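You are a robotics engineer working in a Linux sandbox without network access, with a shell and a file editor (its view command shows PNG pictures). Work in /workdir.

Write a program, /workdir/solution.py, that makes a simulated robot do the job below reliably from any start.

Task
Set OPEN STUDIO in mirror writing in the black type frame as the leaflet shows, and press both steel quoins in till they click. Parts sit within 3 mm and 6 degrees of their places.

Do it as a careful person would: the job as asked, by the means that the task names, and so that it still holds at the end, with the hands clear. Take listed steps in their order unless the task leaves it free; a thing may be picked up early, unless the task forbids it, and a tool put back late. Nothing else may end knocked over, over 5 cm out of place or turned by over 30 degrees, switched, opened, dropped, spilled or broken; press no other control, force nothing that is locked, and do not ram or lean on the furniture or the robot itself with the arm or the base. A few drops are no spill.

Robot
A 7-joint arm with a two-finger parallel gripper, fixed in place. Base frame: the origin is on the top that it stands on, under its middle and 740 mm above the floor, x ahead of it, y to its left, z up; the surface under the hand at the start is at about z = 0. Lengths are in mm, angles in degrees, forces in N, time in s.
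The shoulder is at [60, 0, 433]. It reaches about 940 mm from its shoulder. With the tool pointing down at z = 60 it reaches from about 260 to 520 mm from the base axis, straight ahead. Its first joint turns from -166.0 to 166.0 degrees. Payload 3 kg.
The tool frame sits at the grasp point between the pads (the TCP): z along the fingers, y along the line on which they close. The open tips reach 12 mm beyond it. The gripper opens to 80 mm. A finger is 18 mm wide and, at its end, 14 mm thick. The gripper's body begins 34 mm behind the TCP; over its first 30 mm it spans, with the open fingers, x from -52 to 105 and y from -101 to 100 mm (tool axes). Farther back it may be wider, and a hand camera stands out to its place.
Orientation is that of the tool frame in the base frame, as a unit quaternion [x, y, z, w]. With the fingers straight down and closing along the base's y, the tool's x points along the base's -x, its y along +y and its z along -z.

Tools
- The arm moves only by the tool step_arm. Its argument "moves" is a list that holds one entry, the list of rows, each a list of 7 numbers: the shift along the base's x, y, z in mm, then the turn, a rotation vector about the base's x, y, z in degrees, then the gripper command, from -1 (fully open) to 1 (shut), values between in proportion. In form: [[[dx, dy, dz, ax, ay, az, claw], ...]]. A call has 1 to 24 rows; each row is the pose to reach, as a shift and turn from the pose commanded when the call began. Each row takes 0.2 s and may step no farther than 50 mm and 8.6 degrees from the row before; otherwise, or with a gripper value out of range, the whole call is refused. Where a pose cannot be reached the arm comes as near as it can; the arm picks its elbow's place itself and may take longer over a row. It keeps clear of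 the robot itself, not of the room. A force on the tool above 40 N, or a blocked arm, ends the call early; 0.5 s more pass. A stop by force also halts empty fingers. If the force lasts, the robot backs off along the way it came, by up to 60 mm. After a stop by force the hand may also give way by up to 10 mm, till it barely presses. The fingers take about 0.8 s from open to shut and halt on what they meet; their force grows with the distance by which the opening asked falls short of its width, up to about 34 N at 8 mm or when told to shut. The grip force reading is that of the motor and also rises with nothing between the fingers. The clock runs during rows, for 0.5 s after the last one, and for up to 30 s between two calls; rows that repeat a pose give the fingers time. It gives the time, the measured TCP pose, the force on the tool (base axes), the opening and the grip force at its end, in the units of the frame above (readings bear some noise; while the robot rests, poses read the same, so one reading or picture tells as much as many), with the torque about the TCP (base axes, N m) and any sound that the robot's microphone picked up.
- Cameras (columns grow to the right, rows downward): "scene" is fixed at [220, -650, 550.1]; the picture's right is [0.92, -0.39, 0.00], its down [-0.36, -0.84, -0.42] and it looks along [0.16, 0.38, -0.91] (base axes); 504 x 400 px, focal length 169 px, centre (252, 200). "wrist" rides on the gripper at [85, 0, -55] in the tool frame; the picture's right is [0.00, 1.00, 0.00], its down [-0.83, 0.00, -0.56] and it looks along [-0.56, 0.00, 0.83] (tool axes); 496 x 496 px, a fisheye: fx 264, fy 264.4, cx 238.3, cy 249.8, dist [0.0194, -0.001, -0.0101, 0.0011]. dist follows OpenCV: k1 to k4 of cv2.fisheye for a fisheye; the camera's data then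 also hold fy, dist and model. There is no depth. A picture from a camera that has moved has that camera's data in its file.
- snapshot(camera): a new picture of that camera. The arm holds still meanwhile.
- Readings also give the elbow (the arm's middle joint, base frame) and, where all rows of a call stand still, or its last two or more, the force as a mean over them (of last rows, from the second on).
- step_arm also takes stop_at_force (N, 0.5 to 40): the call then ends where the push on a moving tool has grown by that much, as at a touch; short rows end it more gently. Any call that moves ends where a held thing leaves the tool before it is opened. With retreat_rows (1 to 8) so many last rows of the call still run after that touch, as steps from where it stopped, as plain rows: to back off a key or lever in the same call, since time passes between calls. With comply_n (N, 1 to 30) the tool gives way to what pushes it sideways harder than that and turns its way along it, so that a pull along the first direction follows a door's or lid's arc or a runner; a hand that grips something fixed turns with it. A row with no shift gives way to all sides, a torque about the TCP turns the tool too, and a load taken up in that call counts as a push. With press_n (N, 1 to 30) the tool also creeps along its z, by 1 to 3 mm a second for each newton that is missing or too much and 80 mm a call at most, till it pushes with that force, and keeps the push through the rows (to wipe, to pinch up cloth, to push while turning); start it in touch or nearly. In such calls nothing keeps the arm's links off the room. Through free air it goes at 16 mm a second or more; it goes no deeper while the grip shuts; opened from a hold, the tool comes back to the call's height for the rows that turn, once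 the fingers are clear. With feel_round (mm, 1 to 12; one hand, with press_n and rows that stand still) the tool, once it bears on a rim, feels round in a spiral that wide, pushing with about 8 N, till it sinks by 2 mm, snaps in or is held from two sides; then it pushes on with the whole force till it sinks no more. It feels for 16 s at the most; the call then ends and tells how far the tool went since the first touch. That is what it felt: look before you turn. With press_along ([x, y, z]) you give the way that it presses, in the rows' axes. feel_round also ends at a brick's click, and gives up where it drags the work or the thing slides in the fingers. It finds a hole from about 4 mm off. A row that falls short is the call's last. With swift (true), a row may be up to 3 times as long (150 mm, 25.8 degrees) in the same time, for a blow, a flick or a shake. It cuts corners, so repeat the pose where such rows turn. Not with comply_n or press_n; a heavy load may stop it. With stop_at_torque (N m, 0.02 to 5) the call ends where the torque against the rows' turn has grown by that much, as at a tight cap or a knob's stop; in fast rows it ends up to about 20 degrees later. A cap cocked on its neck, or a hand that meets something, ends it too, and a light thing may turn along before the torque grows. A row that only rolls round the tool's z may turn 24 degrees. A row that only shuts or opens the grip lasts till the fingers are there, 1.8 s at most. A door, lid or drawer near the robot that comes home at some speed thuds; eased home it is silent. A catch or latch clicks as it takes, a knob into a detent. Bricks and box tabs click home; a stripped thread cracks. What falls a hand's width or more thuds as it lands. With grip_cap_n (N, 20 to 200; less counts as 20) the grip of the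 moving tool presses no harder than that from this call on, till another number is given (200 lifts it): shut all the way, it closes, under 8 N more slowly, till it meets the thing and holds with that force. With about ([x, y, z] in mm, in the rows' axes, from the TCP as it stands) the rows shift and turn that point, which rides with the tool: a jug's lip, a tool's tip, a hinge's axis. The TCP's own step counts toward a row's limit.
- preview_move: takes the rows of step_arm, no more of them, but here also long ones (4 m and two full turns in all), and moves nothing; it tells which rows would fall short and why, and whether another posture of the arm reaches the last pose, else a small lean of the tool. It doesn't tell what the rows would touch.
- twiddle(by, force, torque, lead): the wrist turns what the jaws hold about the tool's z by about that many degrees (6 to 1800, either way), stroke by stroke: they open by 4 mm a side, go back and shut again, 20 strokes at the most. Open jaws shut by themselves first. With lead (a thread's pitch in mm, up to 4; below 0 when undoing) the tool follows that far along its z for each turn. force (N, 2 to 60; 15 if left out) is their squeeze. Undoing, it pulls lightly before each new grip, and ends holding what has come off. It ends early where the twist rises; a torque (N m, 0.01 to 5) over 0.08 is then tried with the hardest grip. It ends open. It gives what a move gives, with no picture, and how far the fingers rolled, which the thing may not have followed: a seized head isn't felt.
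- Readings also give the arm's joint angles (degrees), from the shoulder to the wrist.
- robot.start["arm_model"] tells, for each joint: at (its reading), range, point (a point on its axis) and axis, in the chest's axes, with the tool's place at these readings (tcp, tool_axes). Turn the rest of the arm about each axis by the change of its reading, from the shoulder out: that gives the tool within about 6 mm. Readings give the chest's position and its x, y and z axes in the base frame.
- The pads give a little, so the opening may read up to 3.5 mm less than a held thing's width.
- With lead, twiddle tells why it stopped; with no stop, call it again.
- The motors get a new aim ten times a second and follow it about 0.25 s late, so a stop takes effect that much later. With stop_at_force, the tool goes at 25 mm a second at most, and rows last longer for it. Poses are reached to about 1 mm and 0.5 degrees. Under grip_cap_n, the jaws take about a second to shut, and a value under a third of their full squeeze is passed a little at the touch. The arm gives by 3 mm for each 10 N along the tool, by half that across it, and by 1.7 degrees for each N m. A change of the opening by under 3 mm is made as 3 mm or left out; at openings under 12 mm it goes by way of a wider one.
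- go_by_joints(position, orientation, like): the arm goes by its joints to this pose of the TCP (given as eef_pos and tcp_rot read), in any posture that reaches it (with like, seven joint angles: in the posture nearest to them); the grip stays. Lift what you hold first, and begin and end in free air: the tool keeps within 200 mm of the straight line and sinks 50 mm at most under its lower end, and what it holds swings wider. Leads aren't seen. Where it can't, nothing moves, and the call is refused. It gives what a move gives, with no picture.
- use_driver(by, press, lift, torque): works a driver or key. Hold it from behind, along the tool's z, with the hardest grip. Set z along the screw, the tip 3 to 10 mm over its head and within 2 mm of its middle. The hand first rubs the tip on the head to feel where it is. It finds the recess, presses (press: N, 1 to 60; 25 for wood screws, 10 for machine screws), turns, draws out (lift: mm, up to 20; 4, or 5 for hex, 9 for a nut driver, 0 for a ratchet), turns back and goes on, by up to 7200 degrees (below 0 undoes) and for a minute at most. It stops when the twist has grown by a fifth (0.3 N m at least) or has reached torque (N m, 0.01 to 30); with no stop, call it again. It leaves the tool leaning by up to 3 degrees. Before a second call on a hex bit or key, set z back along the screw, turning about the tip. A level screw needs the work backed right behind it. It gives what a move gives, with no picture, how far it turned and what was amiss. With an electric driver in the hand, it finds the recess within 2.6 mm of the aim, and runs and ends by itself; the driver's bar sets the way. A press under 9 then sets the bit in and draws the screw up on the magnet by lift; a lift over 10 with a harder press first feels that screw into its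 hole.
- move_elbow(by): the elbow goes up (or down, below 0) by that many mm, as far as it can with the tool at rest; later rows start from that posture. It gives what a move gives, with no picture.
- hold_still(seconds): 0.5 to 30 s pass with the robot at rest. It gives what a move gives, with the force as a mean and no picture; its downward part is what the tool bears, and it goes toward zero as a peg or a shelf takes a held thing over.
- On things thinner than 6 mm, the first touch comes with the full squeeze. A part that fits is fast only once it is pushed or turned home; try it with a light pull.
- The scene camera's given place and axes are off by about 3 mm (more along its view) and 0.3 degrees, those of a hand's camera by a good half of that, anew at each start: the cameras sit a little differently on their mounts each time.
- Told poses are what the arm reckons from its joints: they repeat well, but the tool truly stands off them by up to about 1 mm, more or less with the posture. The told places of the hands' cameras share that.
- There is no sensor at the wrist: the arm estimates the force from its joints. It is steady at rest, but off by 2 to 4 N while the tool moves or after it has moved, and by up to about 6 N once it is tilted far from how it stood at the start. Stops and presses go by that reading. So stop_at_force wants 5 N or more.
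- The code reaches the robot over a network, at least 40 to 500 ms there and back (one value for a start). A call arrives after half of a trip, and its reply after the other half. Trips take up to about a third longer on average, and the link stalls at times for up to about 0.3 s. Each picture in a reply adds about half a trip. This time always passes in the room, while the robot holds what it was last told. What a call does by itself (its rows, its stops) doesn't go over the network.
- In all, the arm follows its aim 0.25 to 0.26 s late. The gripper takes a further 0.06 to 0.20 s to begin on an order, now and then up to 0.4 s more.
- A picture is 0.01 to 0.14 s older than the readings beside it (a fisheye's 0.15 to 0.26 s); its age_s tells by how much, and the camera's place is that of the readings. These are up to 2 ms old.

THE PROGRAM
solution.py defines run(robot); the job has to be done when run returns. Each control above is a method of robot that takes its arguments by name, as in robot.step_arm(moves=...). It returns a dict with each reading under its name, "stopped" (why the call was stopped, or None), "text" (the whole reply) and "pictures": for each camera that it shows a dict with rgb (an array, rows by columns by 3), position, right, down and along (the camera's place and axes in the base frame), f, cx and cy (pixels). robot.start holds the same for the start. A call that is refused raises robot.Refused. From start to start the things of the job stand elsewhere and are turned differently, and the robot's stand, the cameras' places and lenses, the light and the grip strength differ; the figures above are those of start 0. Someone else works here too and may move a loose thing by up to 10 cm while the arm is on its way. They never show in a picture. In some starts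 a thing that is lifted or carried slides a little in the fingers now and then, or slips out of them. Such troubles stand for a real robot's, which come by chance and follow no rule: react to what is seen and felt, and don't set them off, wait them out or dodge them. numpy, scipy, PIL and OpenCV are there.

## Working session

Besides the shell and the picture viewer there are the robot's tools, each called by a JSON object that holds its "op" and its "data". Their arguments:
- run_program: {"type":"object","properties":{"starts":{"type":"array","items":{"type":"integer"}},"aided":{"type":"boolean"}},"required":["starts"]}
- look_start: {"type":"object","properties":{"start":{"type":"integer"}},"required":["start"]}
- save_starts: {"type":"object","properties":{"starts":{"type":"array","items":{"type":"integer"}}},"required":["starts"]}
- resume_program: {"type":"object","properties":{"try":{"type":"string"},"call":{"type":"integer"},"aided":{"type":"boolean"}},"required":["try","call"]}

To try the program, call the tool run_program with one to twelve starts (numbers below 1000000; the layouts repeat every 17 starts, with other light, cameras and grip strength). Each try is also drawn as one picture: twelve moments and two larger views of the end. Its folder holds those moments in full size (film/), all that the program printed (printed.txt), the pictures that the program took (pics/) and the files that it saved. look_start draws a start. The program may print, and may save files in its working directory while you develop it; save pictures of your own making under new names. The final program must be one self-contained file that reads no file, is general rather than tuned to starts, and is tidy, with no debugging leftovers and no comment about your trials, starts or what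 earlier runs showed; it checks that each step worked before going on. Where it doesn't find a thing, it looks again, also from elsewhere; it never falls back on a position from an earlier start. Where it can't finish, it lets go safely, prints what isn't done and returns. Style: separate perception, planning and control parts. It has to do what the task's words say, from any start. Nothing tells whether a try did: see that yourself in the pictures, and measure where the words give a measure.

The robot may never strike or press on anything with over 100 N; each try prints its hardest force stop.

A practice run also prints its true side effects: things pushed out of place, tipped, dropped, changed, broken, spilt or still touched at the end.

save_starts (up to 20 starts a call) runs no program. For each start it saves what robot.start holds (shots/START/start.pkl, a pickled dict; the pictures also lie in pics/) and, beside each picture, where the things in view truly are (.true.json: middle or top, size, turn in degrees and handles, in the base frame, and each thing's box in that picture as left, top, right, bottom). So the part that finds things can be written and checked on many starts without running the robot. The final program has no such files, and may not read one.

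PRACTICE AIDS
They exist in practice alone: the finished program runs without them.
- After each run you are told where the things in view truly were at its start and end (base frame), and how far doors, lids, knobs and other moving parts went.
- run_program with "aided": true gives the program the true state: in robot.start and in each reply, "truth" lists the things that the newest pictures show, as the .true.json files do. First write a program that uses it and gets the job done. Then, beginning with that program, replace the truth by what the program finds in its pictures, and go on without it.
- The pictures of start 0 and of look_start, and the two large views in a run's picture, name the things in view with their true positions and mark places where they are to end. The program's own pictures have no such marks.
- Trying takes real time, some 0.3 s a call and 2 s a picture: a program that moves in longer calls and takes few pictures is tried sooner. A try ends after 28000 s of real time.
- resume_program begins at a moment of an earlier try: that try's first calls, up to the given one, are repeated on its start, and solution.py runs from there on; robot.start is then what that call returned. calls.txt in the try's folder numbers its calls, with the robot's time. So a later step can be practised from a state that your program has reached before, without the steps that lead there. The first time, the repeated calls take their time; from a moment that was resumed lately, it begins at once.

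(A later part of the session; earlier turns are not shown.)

View /tmp/m819.png

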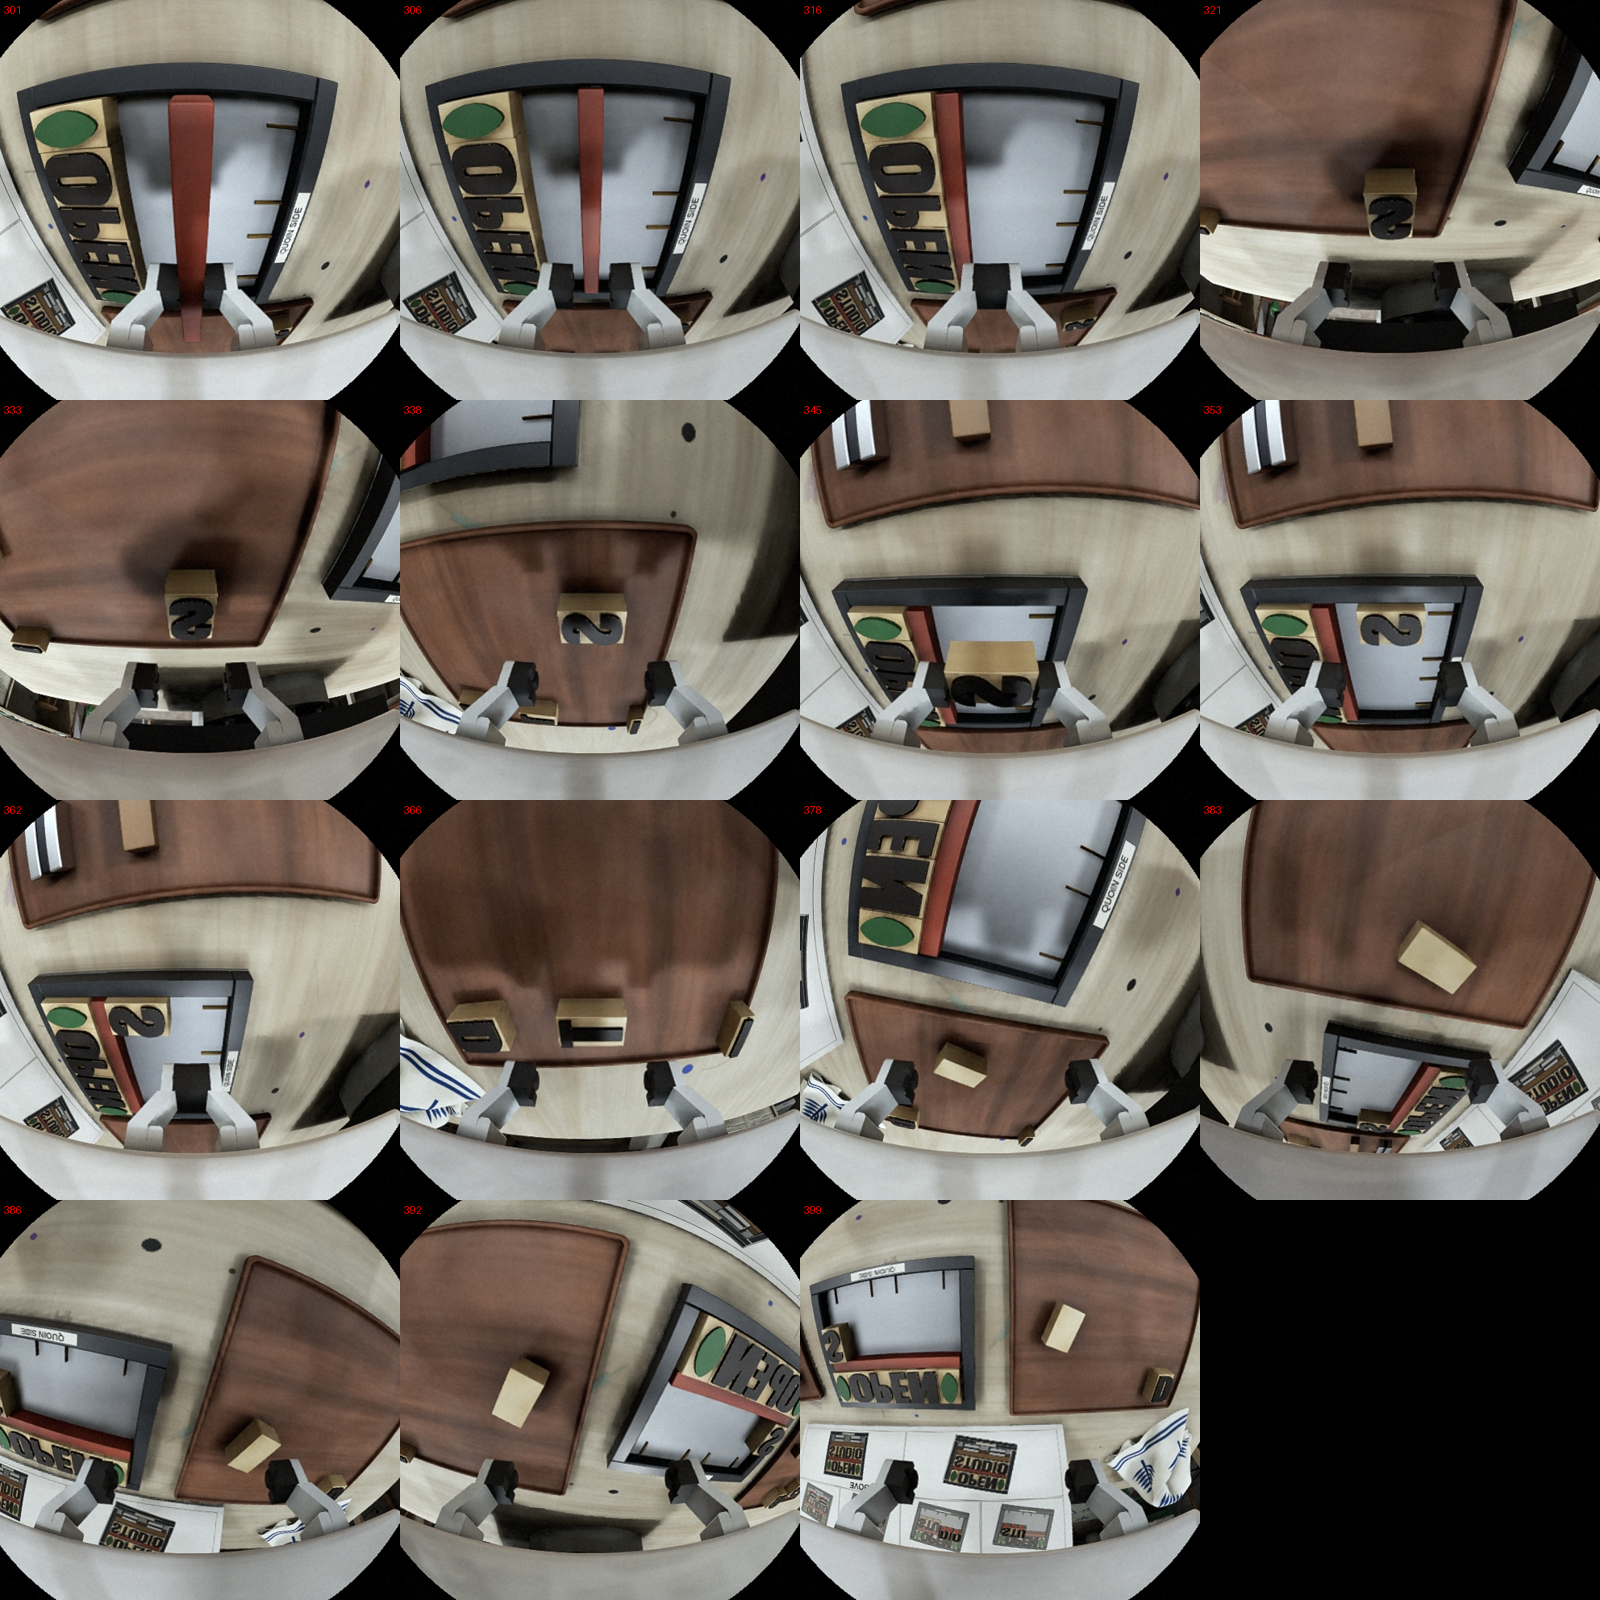

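```bash
cd /workdir; sed -n 1,420p src/b_perception.py
```

```text
# ======================================================================================
# Perception: pictures, edge models and pose fitting
# ======================================================================================

class View:
    """A picture with its camera. `mount` corrects the told camera pose (shift, turn), `gain`
    its colour cast; `hand` is the part of the robot that is in the way."""

    def __init__(self, picture, mount=np.zeros(6), hand=Boxes(), gain=np.ones(3)):
        self.picture, self.hand = picture, hand
        self.rgb = (picture["rgb"] * gain).astype(np.float32)
        told = np.eye(4)
        told[:3, :3] = np.column_stack([picture[k] for k in ("right", "down", "along")])
        told[:3, 3] = picture["position"]
        self.pose = told @ turned(mount[3:], mount[:3])
        self.eye = self.pose[:3, 3]
        self.fisheye = picture.get("model") == "fisheye"

    def project(self, points):
        x, y, z = np.moveaxis((points - self.eye) @ self.pose[:3, :3], -1, 0)
        lens = self.picture
        if self.fisheye:
            radius = np.hypot(x, y) + 1e-9
            angle = np.arctan2(radius, z)
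            scale = angle * np.polyval([*lens["dist"][::-1], 1], angle ** 2) / radius
        else:
            scale = 1 / np.maximum(z, 1e-6)
        return np.stack([lens["cx"] + lens["f"] * x * scale,
                         lens["cy"] + lens.get("fy", lens["f"]) * y * scale], -1)

    def shows(self, points, hiders=Boxes()):
        """For each point, whether it lies in the picture and nothing hides it."""
        height, width = self.rgb.shape[:2]
        u, v = self.project(points).T
        inside = (u > 4) & (u < width - 5) & (v > 4) & (v < height - 5)
        if self.fisheye:
            inside &= np.hypot(u - self.picture["cx"], v - self.picture["cy"]) < 0.55 * width
        inside[inside] = ~(self.hand + hiders).hide(self.eye, points[inside])
        return inside

    def colours(self, pixels):
        """The colours at an array of pixels (rows by columns by 2)."""
        pixels = np.clip(pixels, -10, 2000).astype(np.float32)
        return np.maximum(cv2.remap(self.rgb, pixels, None, cv2.INTER_CUBIC), 0)

    def from_above(self, centre, half, step, hiders=Boxes()):
        """A square of a level plane as seen from above (rows along y), and where it is seen."""
        line = np.arange(-round(half / step), round(half / step) + 1) * step
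        x, y = np.meshgrid(centre[0] + line, centre[1] + line)
        points = np.dstack([x, y, np.full_like(x, centre[2])])
        seen = self.shows(points.reshape(-1, 3), hiders).reshape(x.shape)
        return self.colours(self.project(points)), seen, points


# What an edge looks like: lighter outside, darker outside, either, or either with wood inside.
LIGHTER, DARKER, EITHER, WOODEN = 1, -1, 0, 2


@dataclass
class Edges:
    """Points on edges, their direction, the outward way, and what they look like."""
    points: np.ndarray
    along: np.ndarray
    outward: np.ndarray
    polarity: np.ndarray

    @classmethod
    def line(cls, start, end, outward, polarity=EITHER, step=1.5):
        start, end = np.array(start, float), np.array(end, float)
        length = np.linalg.norm(end - start)
        trim = min(1.0, length / 4) if length > 6 else length / 4
        share = np.linspace(trim, length - trim, max(2, round(length / step))) / length
        n = len(share)
        return cls(start + share[:, None] * (end - start), np.tile(unit(end - start), (n, 1)),
                   np.tile(np.array(outward, float), (n, 1)), np.full(n, polarity))

    @classmethod
    def polygon(cls, corners, z, polarity=EITHER, step=1.5):
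        """The sides of a level polygon with clockwise corners."""
        corners = np.array(corners, float)
        return cls.join([cls.line((*a, z), (*b, z), unit(np.array([a[1] - b[1], b[0] - a[0], 0])),
                                  polarity, step)
                         for a, b in zip(corners, np.roll(corners, -1, 0))])

    @classmethod
    def rectangle(cls, span, z, polarity=EITHER, step=1.5):
        x0, x1, y0, y1 = span
        return cls.polygon([(x0, y1), (x1, y1), (x1, y0), (x0, y0)], z, polarity, step)

    @classmethod
    def join(cls, sets):
        return cls(*[np.concatenate(field) for field in zip(*[vars(e).values() for e in sets])])

    def where(self, keep):
        return Edges(*[field[keep] for field in vars(self).values()])

    def facing(self, eye):
        return np.sum(self.outward * (eye - self.points), 1) > 0

    def at(self, pose):
        turn = pose[:3, :3].T
        return Edges(apply(pose, self.points), self.along @ turn, self.outward @ turn,
                     self.polarity)


def box_edges(size, eye):
    """The edges of a wooden box as seen from the eye."""
    half, middle, axes = np.array(size) / 2, np.array([0, 0, size[2] / 2]), np.eye(3)
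    lines = []
    for k, s, t in product(range(3), (-1, 1), (-1, 1)):
        a, b = s * axes[(k + 1) % 3], t * axes[(k + 2) % 3]
        centre = middle + (a + b) * half
        lit = [n @ unit(eye - centre) > 0.04 for n in (a, b)]
        if any(lit):
            lines.append(Edges.line(centre - axes[k] * half, centre + axes[k] * half,
                                    b if lit[0] else a, WOODEN,
                                    size[k] / (40 if size[k] > 99 else 20)))
    return Edges.join(lines)


class Glyph:
    """The raised face of a type block."""
    SCALE, SPAN = 10, 60

    def __init__(self, width, outlines):
        self.half = np.array([width, BLOCK_DEPTH]) / 2
        polygons = [np.array([p.split(",") for p in text.split()], float) for text in outlines]
        self.rim = Edges.join([Edges.polygon(p, TYPE_HEIGHT, LIGHTER, 1.2) for p in polygons])
        self.mask = np.zeros((self.SCALE * self.SPAN,) * 2, np.uint8)
        cv2.fillPoly(self.mask, [self.cells(p) for p in polygons], 1)

    def cells(self, points):
        cells = np.round((points[..., :2] + self.SPAN / 2) * self.SCALE)
        return np.clip(cells, 0, self.SCALE * self.SPAN - 1).astype(np.int32)

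    def covers(self, points):
        cells = self.cells(points)
        return self.mask[cells[..., 1], cells[..., 0]] > 0

    def shades(self, points, eye):
        """Whether the line of sight through each point passes through the relief."""
        sight = (eye - points) / np.maximum(eye[2] - points[:, 2:], 1)
        return np.any([self.covers(points + sight * (z - points[:, 2:]))
                       for z in np.linspace(BODY_HEIGHT, TYPE_HEIGHT, 4)], 0)

    def edges(self, eye):
        """The border of the inked patch: the relief's foot on the near side, else its top."""
        rim = self.rim.at(np.eye(4))
        rim.points[rim.facing(eye), 2] = BODY_HEIGHT + 0.2
        beside = rim.points + 0.7 * rim.outward
        behind = eye + (beside - eye) * (BODY_HEIGHT - eye[2]) / (beside[:, 2:] - eye[2])
        rim.polarity = np.where((abs(behind[:, :2]) < self.half).all(1), LIGHTER, EITHER)
        return rim.where(~self.shades(rim.points + rim.outward, eye))


GLYPHS = {kind: Glyph(*block) for kind, block in TYPE.items()}
CLOSE_VIEW = 185.0   # nearer than this, the edges of a block's body show well


def part_shape(kind):
    """A function that gives the edges of a part for an eye in the part's own axes."""
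    x, y, z = SIZE[kind]

    def block(eye):
        glyph = GLYPHS[kind]
        if np.linalg.norm(eye) > CLOSE_VIEW:
            return glyph.edges(eye)
        body = box_edges((x, y, BODY_HEIGHT), eye)
        plain = ~glyph.shades(body.points - 1.5 * body.outward, eye)
        return Edges.join([glyph.edges(eye), body.where(plain)])

    def spacer(eye):
        return box_edges((x, y, z), eye)

    def quoin(eye):
        core = [Edges.line((2 - x / 2, s * QUOIN_CORE, z), (x / 2 - 2, s * QUOIN_CORE, z),
                           (0, s, 0), LIGHTER) for s in (-1, 1) if s * eye[1] > -25]
        top = Edges.rectangle((-x / 2, x / 2, -y / 2, y / 2), z - 0.3)
        return Edges.join([*core, top.where(abs(top.points[:, 1]) > 4)])

    return block if kind in TYPE else quoin if kind == QUOIN else spacer


def frame_shape(eye):
    (a, b), (c, d) = FRAME_OUTER, FRAME_INNER
    outer = Edges.rectangle((-a, a, -b, b), RAIL_TOP, LIGHTER, 3)
    inner = Edges.rectangle((-c, c, -d, d), RAIL_TOP - 1.5, DARKER, 5)
    return Edges.join([outer.where(~outer.facing(eye)), inner.where(inner.facing(eye)),
                       Edges.rectangle(LABEL, RAIL_TOP, DARKER)])


def tray_shape(eye):
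    a, b = TRAY_HALF
    rim = Edges.rectangle((-a, a, -b, b), TRAY_RIM, LIGHTER, 6)
    rim.points[rim.facing(eye), 2] = 0
    return rim


def leaflet_shape(eye):
    return Edges.join([Edges.polygon(p, 0, LIGHTER, 3) for p in LEAFLET_PRINTS]).at(LEAFLET_FACE)


def edge_axes(view, edges):
    """The pixels of edge points, and the ways along and out across them in the picture."""
    pixels = view.project(edges.points)
    along = unit(view.project(edges.points + 0.1 * edges.along) - pixels)
    normal = along[:, ::-1] * (-1, 1)
    outward = view.project(edges.points + 0.1 * edges.outward) - pixels
    return pixels, along, normal * np.where(np.sum(normal * outward, 1) < 0, -1, 1)[:, None]


def edge_contrast(inside, outside, polarity):
    """How strong an edge is, from the colours on its two sides. Warm counts as light, so that
    wood stands out even from ink that glares."""
    change = outside - inside
    wood = ramp((inside[..., 0] + 4) / (inside[..., 2] + 4), 1.05, 1.25)
    unsigned = np.sqrt(np.mean(change ** 2, -1)) * np.where(polarity == WOODEN, wood, 1)
    return np.where(abs(polarity) == 1, polarity * (change @ (0.8, 0.35, -0.25)), unsigned)


def find_edges(view, edges, reach):
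    """Search across each edge, `reach` pixels either way. Gives the normals in the picture,
    how far along them the edges were found, and their contrast (0 where there is none)."""
    pixels, along, normal = edge_axes(view, edges)
    steps = np.arange(-round(2 * reach) - 3, round(2 * reach) + 4) / 2
    across = pixels[:, None] + steps[:, None] * normal[:, None]
    profile = np.mean([view.colours(across + k * along[:, None]) for k in (-1, 0, 1)], 0)
    score = edge_contrast(profile[:, :-4], profile[:, 4:], edges.polarity[:, None])
    before, middle, after = score[:, :-2], score[:, 1:-1], score[:, 2:]
    peaks = np.where((middle >= before) & (middle >= after), np.maximum(middle, 0), 0)
    best = np.argmax(np.sqrt(peaks) * (1 - 0.4 * (steps[3:-3] / reach) ** 2), 1)
    a, b, c, peak = (field[np.arange(len(best)), best] for field in (before, middle, after, peaks))
    offset = steps[best + 3] + np.clip(0.25 * (a - c) / np.minimum(a - 2 * b + c, -1e-6), -0.5, 0.5)
    return normal, offset, peak


@dataclass
class Evidence:
    """Edge offsets in pixels, their weights, and their slopes by a shift and a turn of the
    thing and of the camera, each in its own axes."""
    offset: np.ndarray
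    weight: np.ndarray
    by_pose: np.ndarray
    by_camera: np.ndarray
    seen: float

    @classmethod
    def join(cls, sets):
        *arrays, seen = zip(*[vars(evidence).values() for evidence in sets])
        return cls(*map(np.concatenate, arrays), max(seen))


def edges_in_view(view, shape, pose, hiders):
    """The edges of a shape that the camera sees, and which share of them that is."""
    edges = shape(apply(inverse(pose), view.eye)).at(pose)
    shown = view.shows(edges.points, hiders)
    return edges.where(shown), shown.mean() if shown.sum() >= 8 else 0.0


def gather_evidence(view, shape, pose, hiders, reach):
    placed, seen = edges_in_view(view, shape, pose, hiders)
    if not seen:
        return None
    normal, offset, contrast = find_edges(view, placed, reach)
    pixels = view.project(placed.points)
    slope = np.column_stack([np.sum(normal * (view.project(placed.points + 0.1 * axis) - pixels), 1)
                             for axis in np.eye(3)]) / 0.1

    def slopes(frame):
        local = slope @ frame[:3, :3]
        return np.hstack([local, np.radians(np.cross(apply(inverse(frame), placed.points), local))])

    return Evidence(offset, np.clip((contrast - 6) / 20, 0, 1), slopes(pose), -slopes(view.pose),
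                    seen)


def robust_step(slopes, offset, weight, pull, sigma, scale):
    """The least squares step on the offsets, with outliers weighed down and with a prior
    that asks for the step `pull`, give or take `sigma`."""
    step = np.zeros(slopes.shape[1])
    for widen in (3, 2, 1, 1, 1):
        trust = weight / (1 + ((offset - slopes @ step) / (scale * widen)) ** 2) ** 2
        weighted = slopes.T * trust
        step = np.linalg.solve(weighted @ slopes + np.diag(sigma ** -2.0),
                               weighted @ offset + pull / sigma ** 2)
    return step


# How far a pose may be from its first guess, by its own x, y, z and the turns about them.
RESTING = np.array([5, 5, 0.3, 0.03, 0.03, 8])
ON_TABLE = np.array([10, 10, 0.05, 0.01, 0.01, 5])
FALLEN = np.array([4, 4, 4, 10, 10, 10])
# How far to search for its edges, round by round, in pixels.
TRAY_REACHES, FALLEN_REACHES = (12, 8, 6, 4, 2.5, 1.5), (7, 5, 3, 2, 1.5, 1.5)


@dataclass
class Fit:
    pose: np.ndarray
    support: float = 0.0   # how well the picture bears out the edges in view, both ways, 0 to 1
    agreeing: float = 0.0  # the share of the edges in view that it bears out
    seen: float = 0.0      # the share of the edges that is in view


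def fit_pose(views, shape, guess, sigma=RESTING, hiders=Boxes(), reaches=(6, 4, 2.5, 1.5, 1.5)):
    """Move a shape from a first guess until its edges lie on those of some pictures."""
    pose = guess
    for reach in reaches:
        found = [gather_evidence(view, shape, pose, hiders, reach) for view in views]
        if not any(found):
            return Fit(guess)
        found = Evidence.join(list(filter(None, found)))
        back = inverse(pose) @ guess
        pull = np.r_[back[:3, 3], rotvec_of(back)]
        step = robust_step(found.by_pose, found.offset, found.weight, pull, sigma, 0.5 * reach)
        pose = pose @ turned(step[3:], step[:3])
    agrees = (abs(found.offset - found.by_pose @ step) < 0.9) * np.minimum(1, 3 * found.weight)
    telling = unit(found.by_pose[:, :2]) ** 2
    along_x, along_y = agrees @ telling / np.maximum(telling.sum(0), 1)
    return Fit(pose, float(np.sqrt(along_x * along_y)), agrees.mean(), found.seen)


def best_shift(view, shape, guess, hiders, span):
    """The guess, shifted by up to `span` (along its x, y, z) to where the edges are strongest."""
    edges, seen = edges_in_view(view, shape, guess, hiders)
    if not seen:
        return guess
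    shifts = np.array(list(product(*[np.arange(-s, s + 0.1) for s in span])))
    pixels = view.project(edges.points + (shifts @ guess[:3, :3].T)[:, None])
    normal = 1.2 * edge_axes(view, edges)[2]
    inside, outside = view.colours(pixels - normal), view.colours(pixels + normal)
    score = np.tanh(edge_contrast(inside, outside, edges.polarity) / 35).mean(1)
    return guess @ make_pose(shifts[np.argmax(score)])


def fit_part(view, kind, guess, hiders=Boxes(), span=(4, 4, 0)):
    """The pose of a resting part near a guess."""
    shape, best = part_shape(kind), Fit(guess)
    for turn in (0, -2.5, 2.5) if kind in SPACERS else (0,):
        if best.support < 0.7:
            start = best_shift(view, shape, guess @ make_pose(yaw=turn), hiders, span)
            fit = fit_pose([view], shape, start, RESTING, hiders, (4, 2.5, 1.5, 1.5))
            best = max(fit, best, key=lambda f: f.support)
    return best


def fit_held(view, kind, guess, closing):
    """The pose of a part that is held across its axis `closing`. It may have slid between the
    pads or turned about that axis."""
    shape, across = part_shape(kind), np.arange(3) == closing
    start = best_shift(view, shape, guess, Boxes(), np.where(across, 1, (2, 2, 0)))
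    firm = fit_pose([view], shape, start, np.r_[0.6, 0.6, 0.2, 0.2, 0.2, 0.2], reaches=(3, 2, 1.5))
    sigma = np.r_[np.where(across, 0.4, 4), np.where(across, 8, 0.3)]
    tilts = (0,) if firm.agreeing > 0.8 else (0, -7, 7, -15, 15)
    starts = [best_shift(view, shape, guess @ turned(across * tilt), Boxes(), 9 * ~across)
              for tilt in tilts]
    loose = [fit_pose([view], shape, start, sigma, reaches=(5, 3, 2, 1.5, 1.5)) for start in starts]
    slid = max(loose, key=lambda fit: fit.agreeing)
    return slid if slid.agreeing > firm.agreeing + 0.12 else firm


def calibrate_mount(views, frame):
    """The hand camera's error on its mount, from views of the frame from several sides.
    Gives that correction, the frame's pose and the least support among the views."""
    mount = np.zeros(6)
    sigma = np.array([10, 10, 0.05, 0.01, 0.01, 5, 3, 3, 3, 0.25, 0.25, 0.25])
    for reach in (8, 5, 3, 2, 1.5, 1.5):
        found = [gather_evidence(View(v.picture, mount, v.hand), frame_shape, frame, Boxes(), reach)
                 for v in views]
        if not all(found):
            return mount, frame, 0.0
        joint, pull = Evidence.join(found), np.r_[0, 0, -frame[2, 3], 0, 0, 0, -mount]
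        step = robust_step(np.hstack([joint.by_pose, joint.by_camera]), joint.offset, joint.weight,
                           pull, sigma, 0.5 * reach)
        frame = frame @ make_pose(step[:3], step[5])
        mount = mount + step[6:]
    return mount, frame, min(np.mean((abs(f.offset) < 0.8) & (f.weight > 0.2)) for f in found)


def balance_white(views, frame):
    """The gains that make the frame's bed grey."""
    bed = apply(frame, list(product(range(-60, 61, 10), range(-40, 51, 10), [BED])))
    samples = [view.colours(view.project(bed)[None])[0][view.shows(bed)] for view in views]
    colour = np.median(np.vstack(samples), 0)
    return colour.mean() / colour


# ======================================================================================
# Perception: finding things without a first guess
# ======================================================================================

def tones(rgb):
    """Logarithmic lightness, redness and yellowness."""
    red, green, blue = np.moveaxis(np.log(rgb + 4), -1, 0)
    return green, red - green, green - blue


def stencil(paint, half, step, yaw):
    """A square template: `paint` gives its values from points in the turned thing's axes."""
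    line = np.arange(-round(half / step), round(half / step) + 1) * step
    x, y = np.meshgrid(line, line)
    return paint(np.dstack([x, y]) @ make_pose(yaw=yaw)[:2, :2]).astype(np.float32)


def band(points, half, inner, outer):
    """Even weights, adding up to 1, on a band between two offsets of a rectangle."""
    beyond = (abs(points) - half).max(-1)
    inside = (beyond > inner) & (beyond <= outer)
    return inside / inside.sum()


def best_matches(image, points, paint, half, yaws, count, apart):
    """The poses, with their scores, at which a turned template answers most to an image."""
    step = points[0, 1, 0] - points[0, 0, 0]
    answers = np.array([cv2.filter2D(image.astype(np.float32), -1, stencil(paint, half, step, yaw),
                                     borderType=cv2.BORDER_CONSTANT) for yaw in yaws])
    score, matches = answers.max(0), []
    for _ in range(count):
```

```bash
cd /workdir; sed -n 420,662p src/b_perception.py; cat src/c_bench.py
```

```text
    for _ in range(count):
        cell = np.unravel_index(np.argmax(score), score.shape)
        yaw = yaws[np.argmax(answers[:, cell[0], cell[1]])]
        matches.append((make_pose((*points[cell][:2], 0), yaw), float(score[cell])))
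        score[np.linalg.norm(points - points[cell], axis=2) < apart] = -np.inf
    return matches


def find_trays(views):
    """The two red-brown trays, left and right as seen from the robot, or None."""
    maps, weights = [], []
    for view in views:
        rgb, seen, points = view.from_above((*SHOULDER[:2], TRAY_RIM), 1050, 6, STAND)
        _, red, yellow = tones(cv2.GaussianBlur(rgb, (0, 0), 1))
        red -= np.median(red[seen])   # takes out the camera's colour cast
        maps.append(np.where(seen, ramp(red, 0.06, 0.19) * (yellow < 0.6), 0.3))
        weights.append(1e-9 + seen * (100 / np.linalg.norm(points - view.eye, axis=2)) ** 4)
    wood = np.average(maps, 0, weights)
    half = TRAY_HALF.mean()
    matches = best_matches(wood, points, lambda p: band(p, half, -half, 0) - band(p, half, 0, 28),
                           225, np.arange(0, 90, 5), 5, 200)
    pairs = []
    for (left, a), (right, b) in product(matches, matches):
        line = right[:2, 3] - left[:2, 3]
        yaw = np.degrees(np.arctan2(line[1], line[0]))
        turns = [wrap(yaw_of(tray) - yaw, 90) for tray in (left, right)]
        robot = apply(inverse(make_pose(left[:3, 3], yaw)), SHOULDER)
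        if 440 < np.hypot(*line) < 660 and robot[1] < 0 and max(map(abs, turns)) < 20:
            pairs.append((min(a, b), [make_pose(tray[:3, 3], yaw + turn)
                                      for tray, turn in zip((left, right), turns)]))
    score, trays = max(pairs, key=lambda pair: pair[0], default=(0, None))
    return trays if score > 0.3 else None


def fit_tray(view, guess, hiders):
    """The pose of a tray; if it does not fit at the guess, the best one far around."""
    fits = []
    for x, y in sorted(product(range(-100, 101, 20), repeat=2), key=lambda shift: np.hypot(*shift)):
        fits.append(fit_pose([view], tray_shape, guess @ make_pose((x, y, 0)), ON_TABLE, hiders,
                             TRAY_REACHES))
        if fits[-1].support > 0.8 or fits[0].seen < 0.5:
            break
    return max(fits, key=lambda fit: fit.support)


def between(trays):
    """The pose midway between the trays, with x to the right one."""
    left, right = (tray[:3, 3] for tray in trays)
    return make_pose((left + right) / 2, np.degrees(np.arctan2(*(right - left)[1::-1])))


def find_leaflet(view, trays):
    """The leaflet behind the trays, by the two dark prints at its foot."""
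    edges = leaflet_shape(None)
    sides = np.array([edges.points + k * edges.outward for k in (3, -3)])
    guesses = np.array([between(trays) @ make_pose((x, y, 0), yaw) for x, y, yaw in
                        product(range(-72, 61, 4), range(120, 181, 4), range(-6, 7, 2))])
    points = (np.einsum("gij,spj->gspi", guesses[:, :3, :3], sides)
              + guesses[:, None, None, :3, 3])
    light = tones(view.colours(view.project(points).reshape(len(guesses), -1, 2)))[0]
    outside, inside = np.moveaxis(light.reshape(len(guesses), 2, -1), 1, 0)
    best = guesses[np.argmax(np.clip(outside - inside, -1, 1).mean(1))]
    return fit_pose([view], leaflet_shape, best, ON_TABLE)


def find_frame(view, around, hiders=Boxes()):
    """The black frame, the right way round by its label."""
    rgb, seen, points = view.from_above((*around[:2], RAIL_TOP), 330, 3)
    light, red, _ = tones(rgb)
    dark = ramp(np.percentile(light[seen], 70) - light, 0.1, 0.7) * ramp(red, 0.45, 0.2)
    matches = best_matches(np.where(seen, dark, 0.3), points,
                           lambda p: band(p, FRAME_OUTER, -13, 0) - band(p, FRAME_OUTER, 3, 15),
                           145, np.arange(0, 180, 3), 1, 0)
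    guesses = [matches[0][0] @ make_pose(yaw=yaw) for yaw in (0, 180)]
    both_ways = [fit_pose([view], frame_shape, guess, ON_TABLE, hiders) for guess in guesses]
    x0, x1, y0, y1 = LABEL
    label = np.array([[(x, (y0 + y1) / 2 + y, RAIL_TOP) for x in np.linspace(x0 + 2, x1 - 2, 15)]
                      for y in (-2, 2)])
    return max(both_ways, key=lambda f: f.support + np.mean(
        tones(view.colours(view.project(apply(f.pose, label))))[0]))


def darkness(kind, points):
    """Where the top of a type block or a quoin is dark."""
    return GLYPHS[kind].covers(points) if kind in TYPE else abs(points[..., 1]) < QUOIN_CORE


def top_pattern(kind):
    """Template weights for the top of a part: positive where it is light."""
    half = SIZE[kind][:2] / 2

    def paint(points):
        if kind in SPACERS:
            return band(points, half, -8, 0) - band(points, half, 1, 8)
        inside = (abs(points) < half).all(-1)
        dark = darkness(kind, points) & inside
        return (inside & ~dark) / np.sum(inside & ~dark) - dark / dark.sum()

    return paint


def likeness(view, kind, pose, hiders):
    """How well the top of a supposed part shows the colours of its kind, from 0 to 1."""
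    x, y, z = SIZE[kind]
    grid = np.array(list(product(np.arange(0.8 - x / 2, x / 2 - 0.5),
                                 np.arange(0.8 - y / 2, y / 2 - 0.5), [min(z, BODY_HEIGHT)])))
    grid = grid[view.shows(apply(pose, grid), hiders)]
    if len(grid) < 100:
        return 0.0
    rgb = view.colours(view.project(apply(pose, grid))[None])[0]
    light, red, yellow = tones(rgb)
    warmth = red + yellow
    if kind in SPACERS:
        is_red = np.median(red - yellow) > 0.15
        return float(np.median(warmth) > 0.2 and is_red == (kind == NARROW))
    dark = (darkness(kind, grid) if kind == QUOIN else
            GLYPHS[kind].shades(grid, apply(inverse(pose), view.eye)))
    if dark.all() or not dark.any() or (np.median(warmth[~dark]) < 0.14) != (kind == QUOIN):
        return 0.0
    if kind in TYPE and (np.median(red[dark]) < -0.1) != (kind == "leaf"):
        return 0.0
    cues = [light + warmth, rgb @ (1, 0, -1)] if kind in TYPE else [light]
    return max(0.0, *(np.corrcoef(cue, ~dark)[0, 1] for cue in cues))


def top_features(rgb, kind, blur):
    """Images in which the top of a part of this kind looks like its template."""
    light, red, yellow = tones(rgb)
    contrast = np.tanh((light + red - cv2.GaussianBlur(light + red, (0, 0), blur)) / 0.15)
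    warmth = cv2.GaussianBlur(red + yellow, (0, 0), 1)
    inked = np.where(contrast > 0, contrast, contrast * ramp(warmth, 0.7, 0.35))
    steel = np.where(contrast > 0, contrast * (2 * ramp(warmth, 0.5, 0.2) - 1), inked)
    return {NARROW: [red - yellow], WIDE: [contrast, red + yellow],
            QUOIN: [steel]}.get(kind, [inked])


def template_span(kind, coarseness):
    """Half the size of a part's template, and the turns at which to try it."""
    half = np.hypot(*SIZE[kind][:2]) / 2 + (8 if kind in SPACERS else 0)
    return half, np.arange(0, 180 if kind in REVERSIBLE else 360, coarseness * min(7.5, 220 / half))


def guess_parts(view, kinds, hiders):
    """Rough poses, as kind and pose of the top, for parts around the point under the camera.
    The fewer kinds are sought, the more guesses each gets."""
    height = TYPE_HEIGHT + 2
    rgb, seen, points = view.from_above((*view.eye[:2], height), min(1.4 * view.eye[2], 230), 1.5,
                                        hiders)
    for kind in kinds:
        for image in top_features(rgb, kind, 4):
            image = np.where(seen, image, np.median(image[seen]))
            for pose, _ in best_matches(image, points, top_pattern(kind), *template_span(kind, 1),
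                                        max(4, 36 // len(kinds)), 14):
                yield kind, raised(pose, height)


# ======================================================================================
# Perception: parts that have fallen
# ======================================================================================

def facing(view, pose):
    """How squarely a camera looks on the top of something at this pose, from 0 to 1."""
    return ramp(unit(view.eye - pose[:3, 3]) @ pose[:3, 2], 0.25, 0.6)


def sweep(views, images, axes, paint, half, yaws):
    """Lay an image of each view over the others on a stack of planes around some axes. Gives
    the poses, with their scores, at which a template answers most there."""
    line, levels = np.arange(-56 - half, 56 + half, 2), np.arange(-60, 61, 5)
    stack = np.stack(np.meshgrid(levels, line, line, indexing="ij")[::-1], -1)
    stack = stack.reshape(-1, len(line), 3)
    points, weights = apply(axes, stack), [facing(view, axes) for view in views]
    blend = np.zeros(points.shape[:2])
    for view, image, weight in zip(views, images, weights):
        if weight:
            pixels = view.project(points).astype(np.float32)
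            blend += weight * cv2.remap(image.astype(np.float32), pixels, None, cv2.INTER_LINEAR)
    possible = (points[..., 2] > 8) & (points[..., 2] < 75)
    blend = possible * (blend - np.median(blend[possible])) / np.sqrt(max(sum(weights), 1))
    sheet = 2.0 * np.dstack(np.meshgrid(range(len(line)), range(len(stack))))
    for pose, score in best_matches(blend, sheet, paint, half, yaws, 16, 14):
        column, row = np.round(pose[:2, 3] / 2).astype(int)
        yield axes @ make_pose(stack[row, column], yaw_of(pose)), score


def best_first(matches):
    return [pose for pose, _ in sorted(matches, key=lambda match: -match[1])]


def guess_tilted(views, kind, point):
    """Rough poses for a part near a point whose top shows, at whatever tilt."""
    images = [view.rgb @ (1, 0, -1) if kind == WIDE else top_features(view.rgb, kind, 10)[0]
              for view in views]
    step, count = (6, 3) if kind in SPACERS else (18, 4)
    planes = [make_pose((*point[:2], 28), turn) @ turned((tilt, 0, 0))
              for tilt in step * np.arange(count) for turn in
              np.linspace(0, 360, round(360 / step * np.sin(np.radians(tilt))) or 1, False)]
    tops = [match for axes in planes
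            for match in sweep(views, images, axes, top_pattern(kind), *template_span(kind, 2))]
    return [top @ make_pose((0, 0, -min(SIZE[kind][2], 21.5))) for top in best_first(tops)]


def fit_tilted(views, kind, guess, hiders):
    """The fit of a part whose top shows, and how much it looks like its kind."""
    good = [view for view in views if facing(view, guess)]
    fit = fit_pose(good, part_shape(kind), guess, FALLEN, hiders, FALLEN_REACHES)
    return fit, max((likeness(view, kind, fit.pose, hiders) for view in good), default=0.0)


def guess_toppled(views, kind, point):
    """Rough poses for a block near a point that lies on a side or stands on an end, by the
    plain wooden face that is then on top."""
    images, guesses = [view.rgb @ (0, 1, -1) for view in views], []
    for up in (0, 1) if kind in TYPE else ():
        half = np.array([SIZE[kind][1 - up], BODY_HEIGHT]) / 2
        lying = (make_pose((0, half[1], -SIZE[kind][up] / 2)) @ turned((90, 0, 0))
                 @ make_pose(yaw=90 * (1 - up)))
        tops = sweep(views, images, make_pose((*point[:2], 28)),
                     lambda p: band(p, half, -6, 0) - band(p, half, 0, 5), np.hypot(*half) + 7,
                     np.arange(0, 180, 10))
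        turns = (0, 90) if np.ptp(half) < 3 else (0,)
        guesses += [(top @ make_pose(yaw=turn) @ lying, score)
                    for (top, score), turn in product(tops, turns)]
    return best_first(guesses)


def inked_share(views, kind, pose):
    """How much of the face of a supposed block looks like ink beside the wood of its body."""
    rim = GLYPHS[kind].rim
    points = apply(pose, np.vstack([(0, 0, BODY_HEIGHT / 2), rim.points - 1.5 * rim.outward]))
    reds = [view.colours(view.project(points)[None])[0, :, 0]
            for view in views if facing(view, pose)]
    return np.mean([red[1:] < 0.4 * red[0] for red in reds]) if reds else 0.0


def fit_toppled(views, kind, guess, hiders):
    """The fit of a block by its body, with its face on the inked side, and how inked that is."""
    size, middle = (*SIZE[kind][:2], BODY_HEIGHT), make_pose((0, 0, BODY_HEIGHT / 2))
    fit = fit_pose(views, lambda eye: box_edges(size, eye), guess, FALLEN, hiders, FALLEN_REACHES)
    ways = [fit.pose @ middle @ turned(turn) @ inverse(middle)
            for turn in (np.zeros(3), *(180 * np.eye(3)))]
    fit.pose = max(ways, key=lambda pose: inked_share(views, kind, pose))
    return fit, inked_share(views, kind, fit.pose)


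# ======================================================================================
# Perception: what is known about the bench
# ======================================================================================

@dataclass(eq=False)
class Part:
    kind: str
    pose: np.ndarray
    quality: float = 1.0
    seated: bool = False   # at its place, where only a clear shift counts
    failed: tuple = ()     # holds in which it could not be taken or set down

    def body(self):
        return solid(self.kind).at(self.pose)


class Bench:
    """Where the trays, the leaflet, the frame and the loose parts were last seen. `looks` counts
    how often each of some `spots` was seen from above; the fewer, the more it is worth a look.
    `snags` are where the fingers keep meeting something that is not known."""

    def __init__(self, trays, leaflet, frame):
        self.trays, self.leaflet, self.frame = trays, leaflet, frame
        self.parts, self.last_seen, self.snags = [], {}, Boxes()
        grid = product(range(-480, 481, 40), range(-280, 121, 40), [TYPE_HEIGHT])
        spots = apply(between(trays), list(grid))
        self.spots = spots[~STAND.grown(10).hide(np.array([0, 0, 3000]), spots)]
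        off_tray = [abs(apply(inverse(tray), self.spots)[:, :2]).max(1) for tray in trays]
        self.looks = np.min(off_tray, 0) / 300

    def in_frame(self, point):
        return (abs(apply(inverse(self.frame), point)[:2]) < FRAME_INNER).all()

    def floor(self, point):
        """The height of the surface under a point."""
        if self.in_frame(point):
            return BED
        on_tray = any((abs(apply(inverse(t), point)[:2]) < TRAY_HALF).all() for t in self.trays)
        return TRAY_FLOOR if on_tray else 0.0

    def bodies(self, without=None):
        return sum((part.body() for part in self.parts if part is not without), Boxes())

    def furniture(self):
        return STAND + BACKGROUND.at(self.leaflet)

    def obstacles(self, without=None):
        return (STAND.grown(4) + BACKGROUND.at(self.leaflet) + TABLE + TRAY_BODY.at(self.trays)
                + FRAME_BODY.at(self.frame) + self.bodies(without) + self.snags)

    def surroundings(self):
        """All that stands around the frame."""
        loose = [part.body() for part in self.parts if not self.in_frame(part.pose[:3, 3])]
        return sum(loose, STAND.grown(4) + BACKGROUND.at(self.leaflet) + TRAY_BODY.at(self.trays))

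    def has_room(self, part, without=None):
        """Whether a part can lie so, among the other parts and the frame's walls."""
        others = self.bodies(without) + FRAME_WALLS.at(self.frame)
        return not part.body().grown(-2.5).overlaps(others).any()

    def missing(self):
        return list(STOCK - Counter(part.kind for part in self.parts))

    def wanted(self):
        """The kinds to look out for: those that are missing or were not seen clearly."""
        return list(STOCK - Counter(part.kind for part in self.parts
                                    if part.quality > 0.75 or part.seated))

    def move_frame(self, pose):
        """Take a new pose of the frame; what lies in it goes along."""
        for part in self.parts:
            if self.in_frame(part.pose[:3, 3]):
                part.pose = pose @ inverse(self.frame) @ part.pose
        self.frame = pose

    def track_frame(self, view):
        """Refit the frame in a close view. Gives False if the view shows that it is not there."""
        hiders = self.furniture() + self.bodies()
        fit = fit_pose([view], frame_shape, self.frame, ON_TABLE, hiders)
        if fit.support > 0.5:
            self.move_frame(fit.pose)
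        return max(fit.support, fit.agreeing) > 0.5 or fit.seen < 0.25

    def track_trays(self, view):
        """Take a new pose for a tray that a view clearly shows to have moved."""
        hiders = self.furniture() + self.bodies()
        for index, tray in enumerate(self.trays):
            fit = fit_tray(view, tray, hiders)
            if fit.support > 0.85 and fit.seen > 0.5 and distance(fit.pose, tray) > 7:
                self.trays[index] = fit.pose

    def judge(self, view, kind, guess, hiders, span):
        """A part fitted near a guess, and that fit."""
        fit = fit_part(view, kind, guess, hiders, span)
        pose = make_pose((*fit.pose[:2, 3], guess[2, 3]), yaw_of(fit.pose))
        return Part(kind, pose, fit.support * likeness(view, kind, fit.pose, hiders)), fit

    def review(self, view, focus=None):
        """Refit the part in focus and those that are close and well in view; look for those
        that are gone. Gives the parts that were where they had been."""
        confirmed, lost = [], []
        fixed = self.furniture() + FRAME_BODY.at(self.frame).grown(-1)
        for part in self.parts:
            slant = distance(part.pose, view.pose) / (view.eye[2] - TYPE_HEIGHT)
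            if slant > 1.3 and part is not focus:
                continue
            hiders = fixed + self.bodies(without=part).grown(-1.5)
            seen = edges_in_view(view, part_shape(part.kind), part.pose, hiders)[1]
            if seen < (0.4 if part is focus else 0.6):
                continue
            found, fit = self.judge(view, part.kind, part.pose, hiders, (4, 4, 0))
            if found.quality > 0.35 or (part is focus and fit.support > 0.65):
                shifted = distance(found.pose, part.pose) > 4.5 and self.has_room(found, part)
                if shifted or not part.seated:
                    part.pose, part.seated = found.pose, False
                part.quality = max(found.quality, part.quality)
                confirmed.append(part)
            elif fit.support < 0.65 and seen > 0.6:
                lost.append(part)
        for part in lost:
            self.forget(part)
        if lost:
            self.discover(view, self.missing())
        return confirmed

    def lies_as_before(self, kind, pose):
        """Whether a part points much as it did when last seen, or at first as the tray does.
        That decides for one that looks nearly the same either way round."""
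        known = (part.pose for part in self.parts if part.kind == kind)
        turn = inverse(next(known, self.last_seen.get(kind, self.trays[0]))) @ pose
        return turn[0, 0] + turn[1, 1] > 0

    def locate_fallen(self, views, kind):
        """A missing part at any tilt near where it was last seen, or None."""
        hiders = self.furniture() + (FRAME_BODY.at(self.frame) + self.bodies()).grown(-1)
        solids = TABLE + FRAME_WALLS.at(self.frame) + self.bodies()

        def is_free(pose, slack):
            return not solid(kind).grown(-slack).at(pose).overlaps(solids).any()

        finds, point = [], self.last_seen[kind][:3, 3]
        for guesses, refine in ((guess_tilted(views, kind, point), fit_tilted),
                                (guess_toppled(views, kind, point), fit_toppled)):
            for guess in islice((guess for guess in guesses if is_free(guess, 6)), 30):
                fit, alike = refine(views, kind, guess, hiders)
                if kind in NEARLY_REVERSIBLE and not self.lies_as_before(kind, fit.pose):
                    fit.pose = fit.pose @ make_pose(yaw=180)
                if fit.seen > 0.5 and is_free(fit.pose, 3):
                    finds.append(Part(kind, fit.pose, fit.support * alike))
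        return max((part for part in finds if part.quality > 0.5), default=None,
                   key=lambda part: part.quality)

    def rests(self, pose):
        """Whether a part at this pose stands on the surface under it."""
        return (pose[2, 2] > np.cos(np.radians(5))
                and abs(pose[2, 3] - self.floor(pose[:3, 3])) < 2.5)

    def settled(self, pose):
        """The upright pose on the surface under a pose."""
        return make_pose((*pose[:2, 3], self.floor(pose[:3, 3])), yaw_of(pose))

    def forget(self, part):
        """Drop a part that is not where it was; unless that is old news, search from there on."""
        self.parts.remove(part)
        if part.kind not in self.last_seen or distance(self.last_seen[part.kind], part.pose) > 20:
            away = np.hypot(*(self.spots - part.pose[:3, 3])[:, :2].T)
            self.looks = np.where(away < 150, away / 150 - 1, self.looks)
        self.last_seen[part.kind] = part.pose

    def next_spot(self):
        """The spot that is most worth a look."""
        index = np.argmin(self.looks)
        self.looks[index] += 1
        return self.spots[index]

    def against_frame(self, view, point):
        """Whether a point outside the frame has the frame's dark wall behind it in a view."""
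        behind = view.eye + (point - view.eye) * view.eye[2] / (view.eye[2] - point[2])
        return (not self.in_frame(point)
                and FRAME_BODY.at(self.frame).grown(2).hide(view.eye, behind[None])[0])

    def on_rim(self, part):
        return part.body().grown((-2, 0, -1)).overlaps(TRAY_RIMS.at(self.trays)).any()

    def discover(self, view, kinds):
        """Look for parts of these kinds all over a view; better finds replace worse ones."""
        finds, hiders = [], self.furniture()
        slant = np.hypot(*(self.spots - view.eye)[:, :2].T) / view.eye[2]
        self.looks += ramp(slant, 0.7, 0.2) * np.all(
            [view.shows(self.spots + (x, y, 0)) for x, y in product((-25, 25), repeat=2)], 0)
        for kind, top in guess_parts(view, kinds, hiders):
            point = top[:3, 3]
            for _ in range(2):
                floor = self.floor(point)
                point = view.eye + (top[:3, 3] - view.eye) * (
                    (floor + min(SIZE[kind][2], 21.5) - view.eye[2]) / (top[2, 3] - view.eye[2]))
            if kind == "I" and self.against_frame(view, point):   # that wall looks much the same
                continue
            for flip in (0, 180) if kind in NEARLY_REVERSIBLE else (0,):
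                guess = make_pose((*point[:2], floor), yaw_of(top) + flip)
                span = (24, 7, 0) if kind in SPACERS else (4, 4, 0)
                part, fit = self.judge(view, kind, guess, hiders, span)
                if kind in NEARLY_REVERSIBLE and self.lies_as_before(kind, part.pose):
                    part.quality += NEARLY_REVERSIBLE[kind]
                if kind in SPACERS and self.on_rim(part):   # which looks much like a spacer
                    part.quality -= 0.25
                if part.quality > 0.55 and fit.seen > (0.65 if kind in SPACERS else 0.8):
                    finds.append(part)
        known, self.parts = self.parts, []
        for part in sorted(known + finds, key=lambda part: -part.quality):
            if part.kind in self.missing() and self.has_room(part):
                self.parts.append(part)
```

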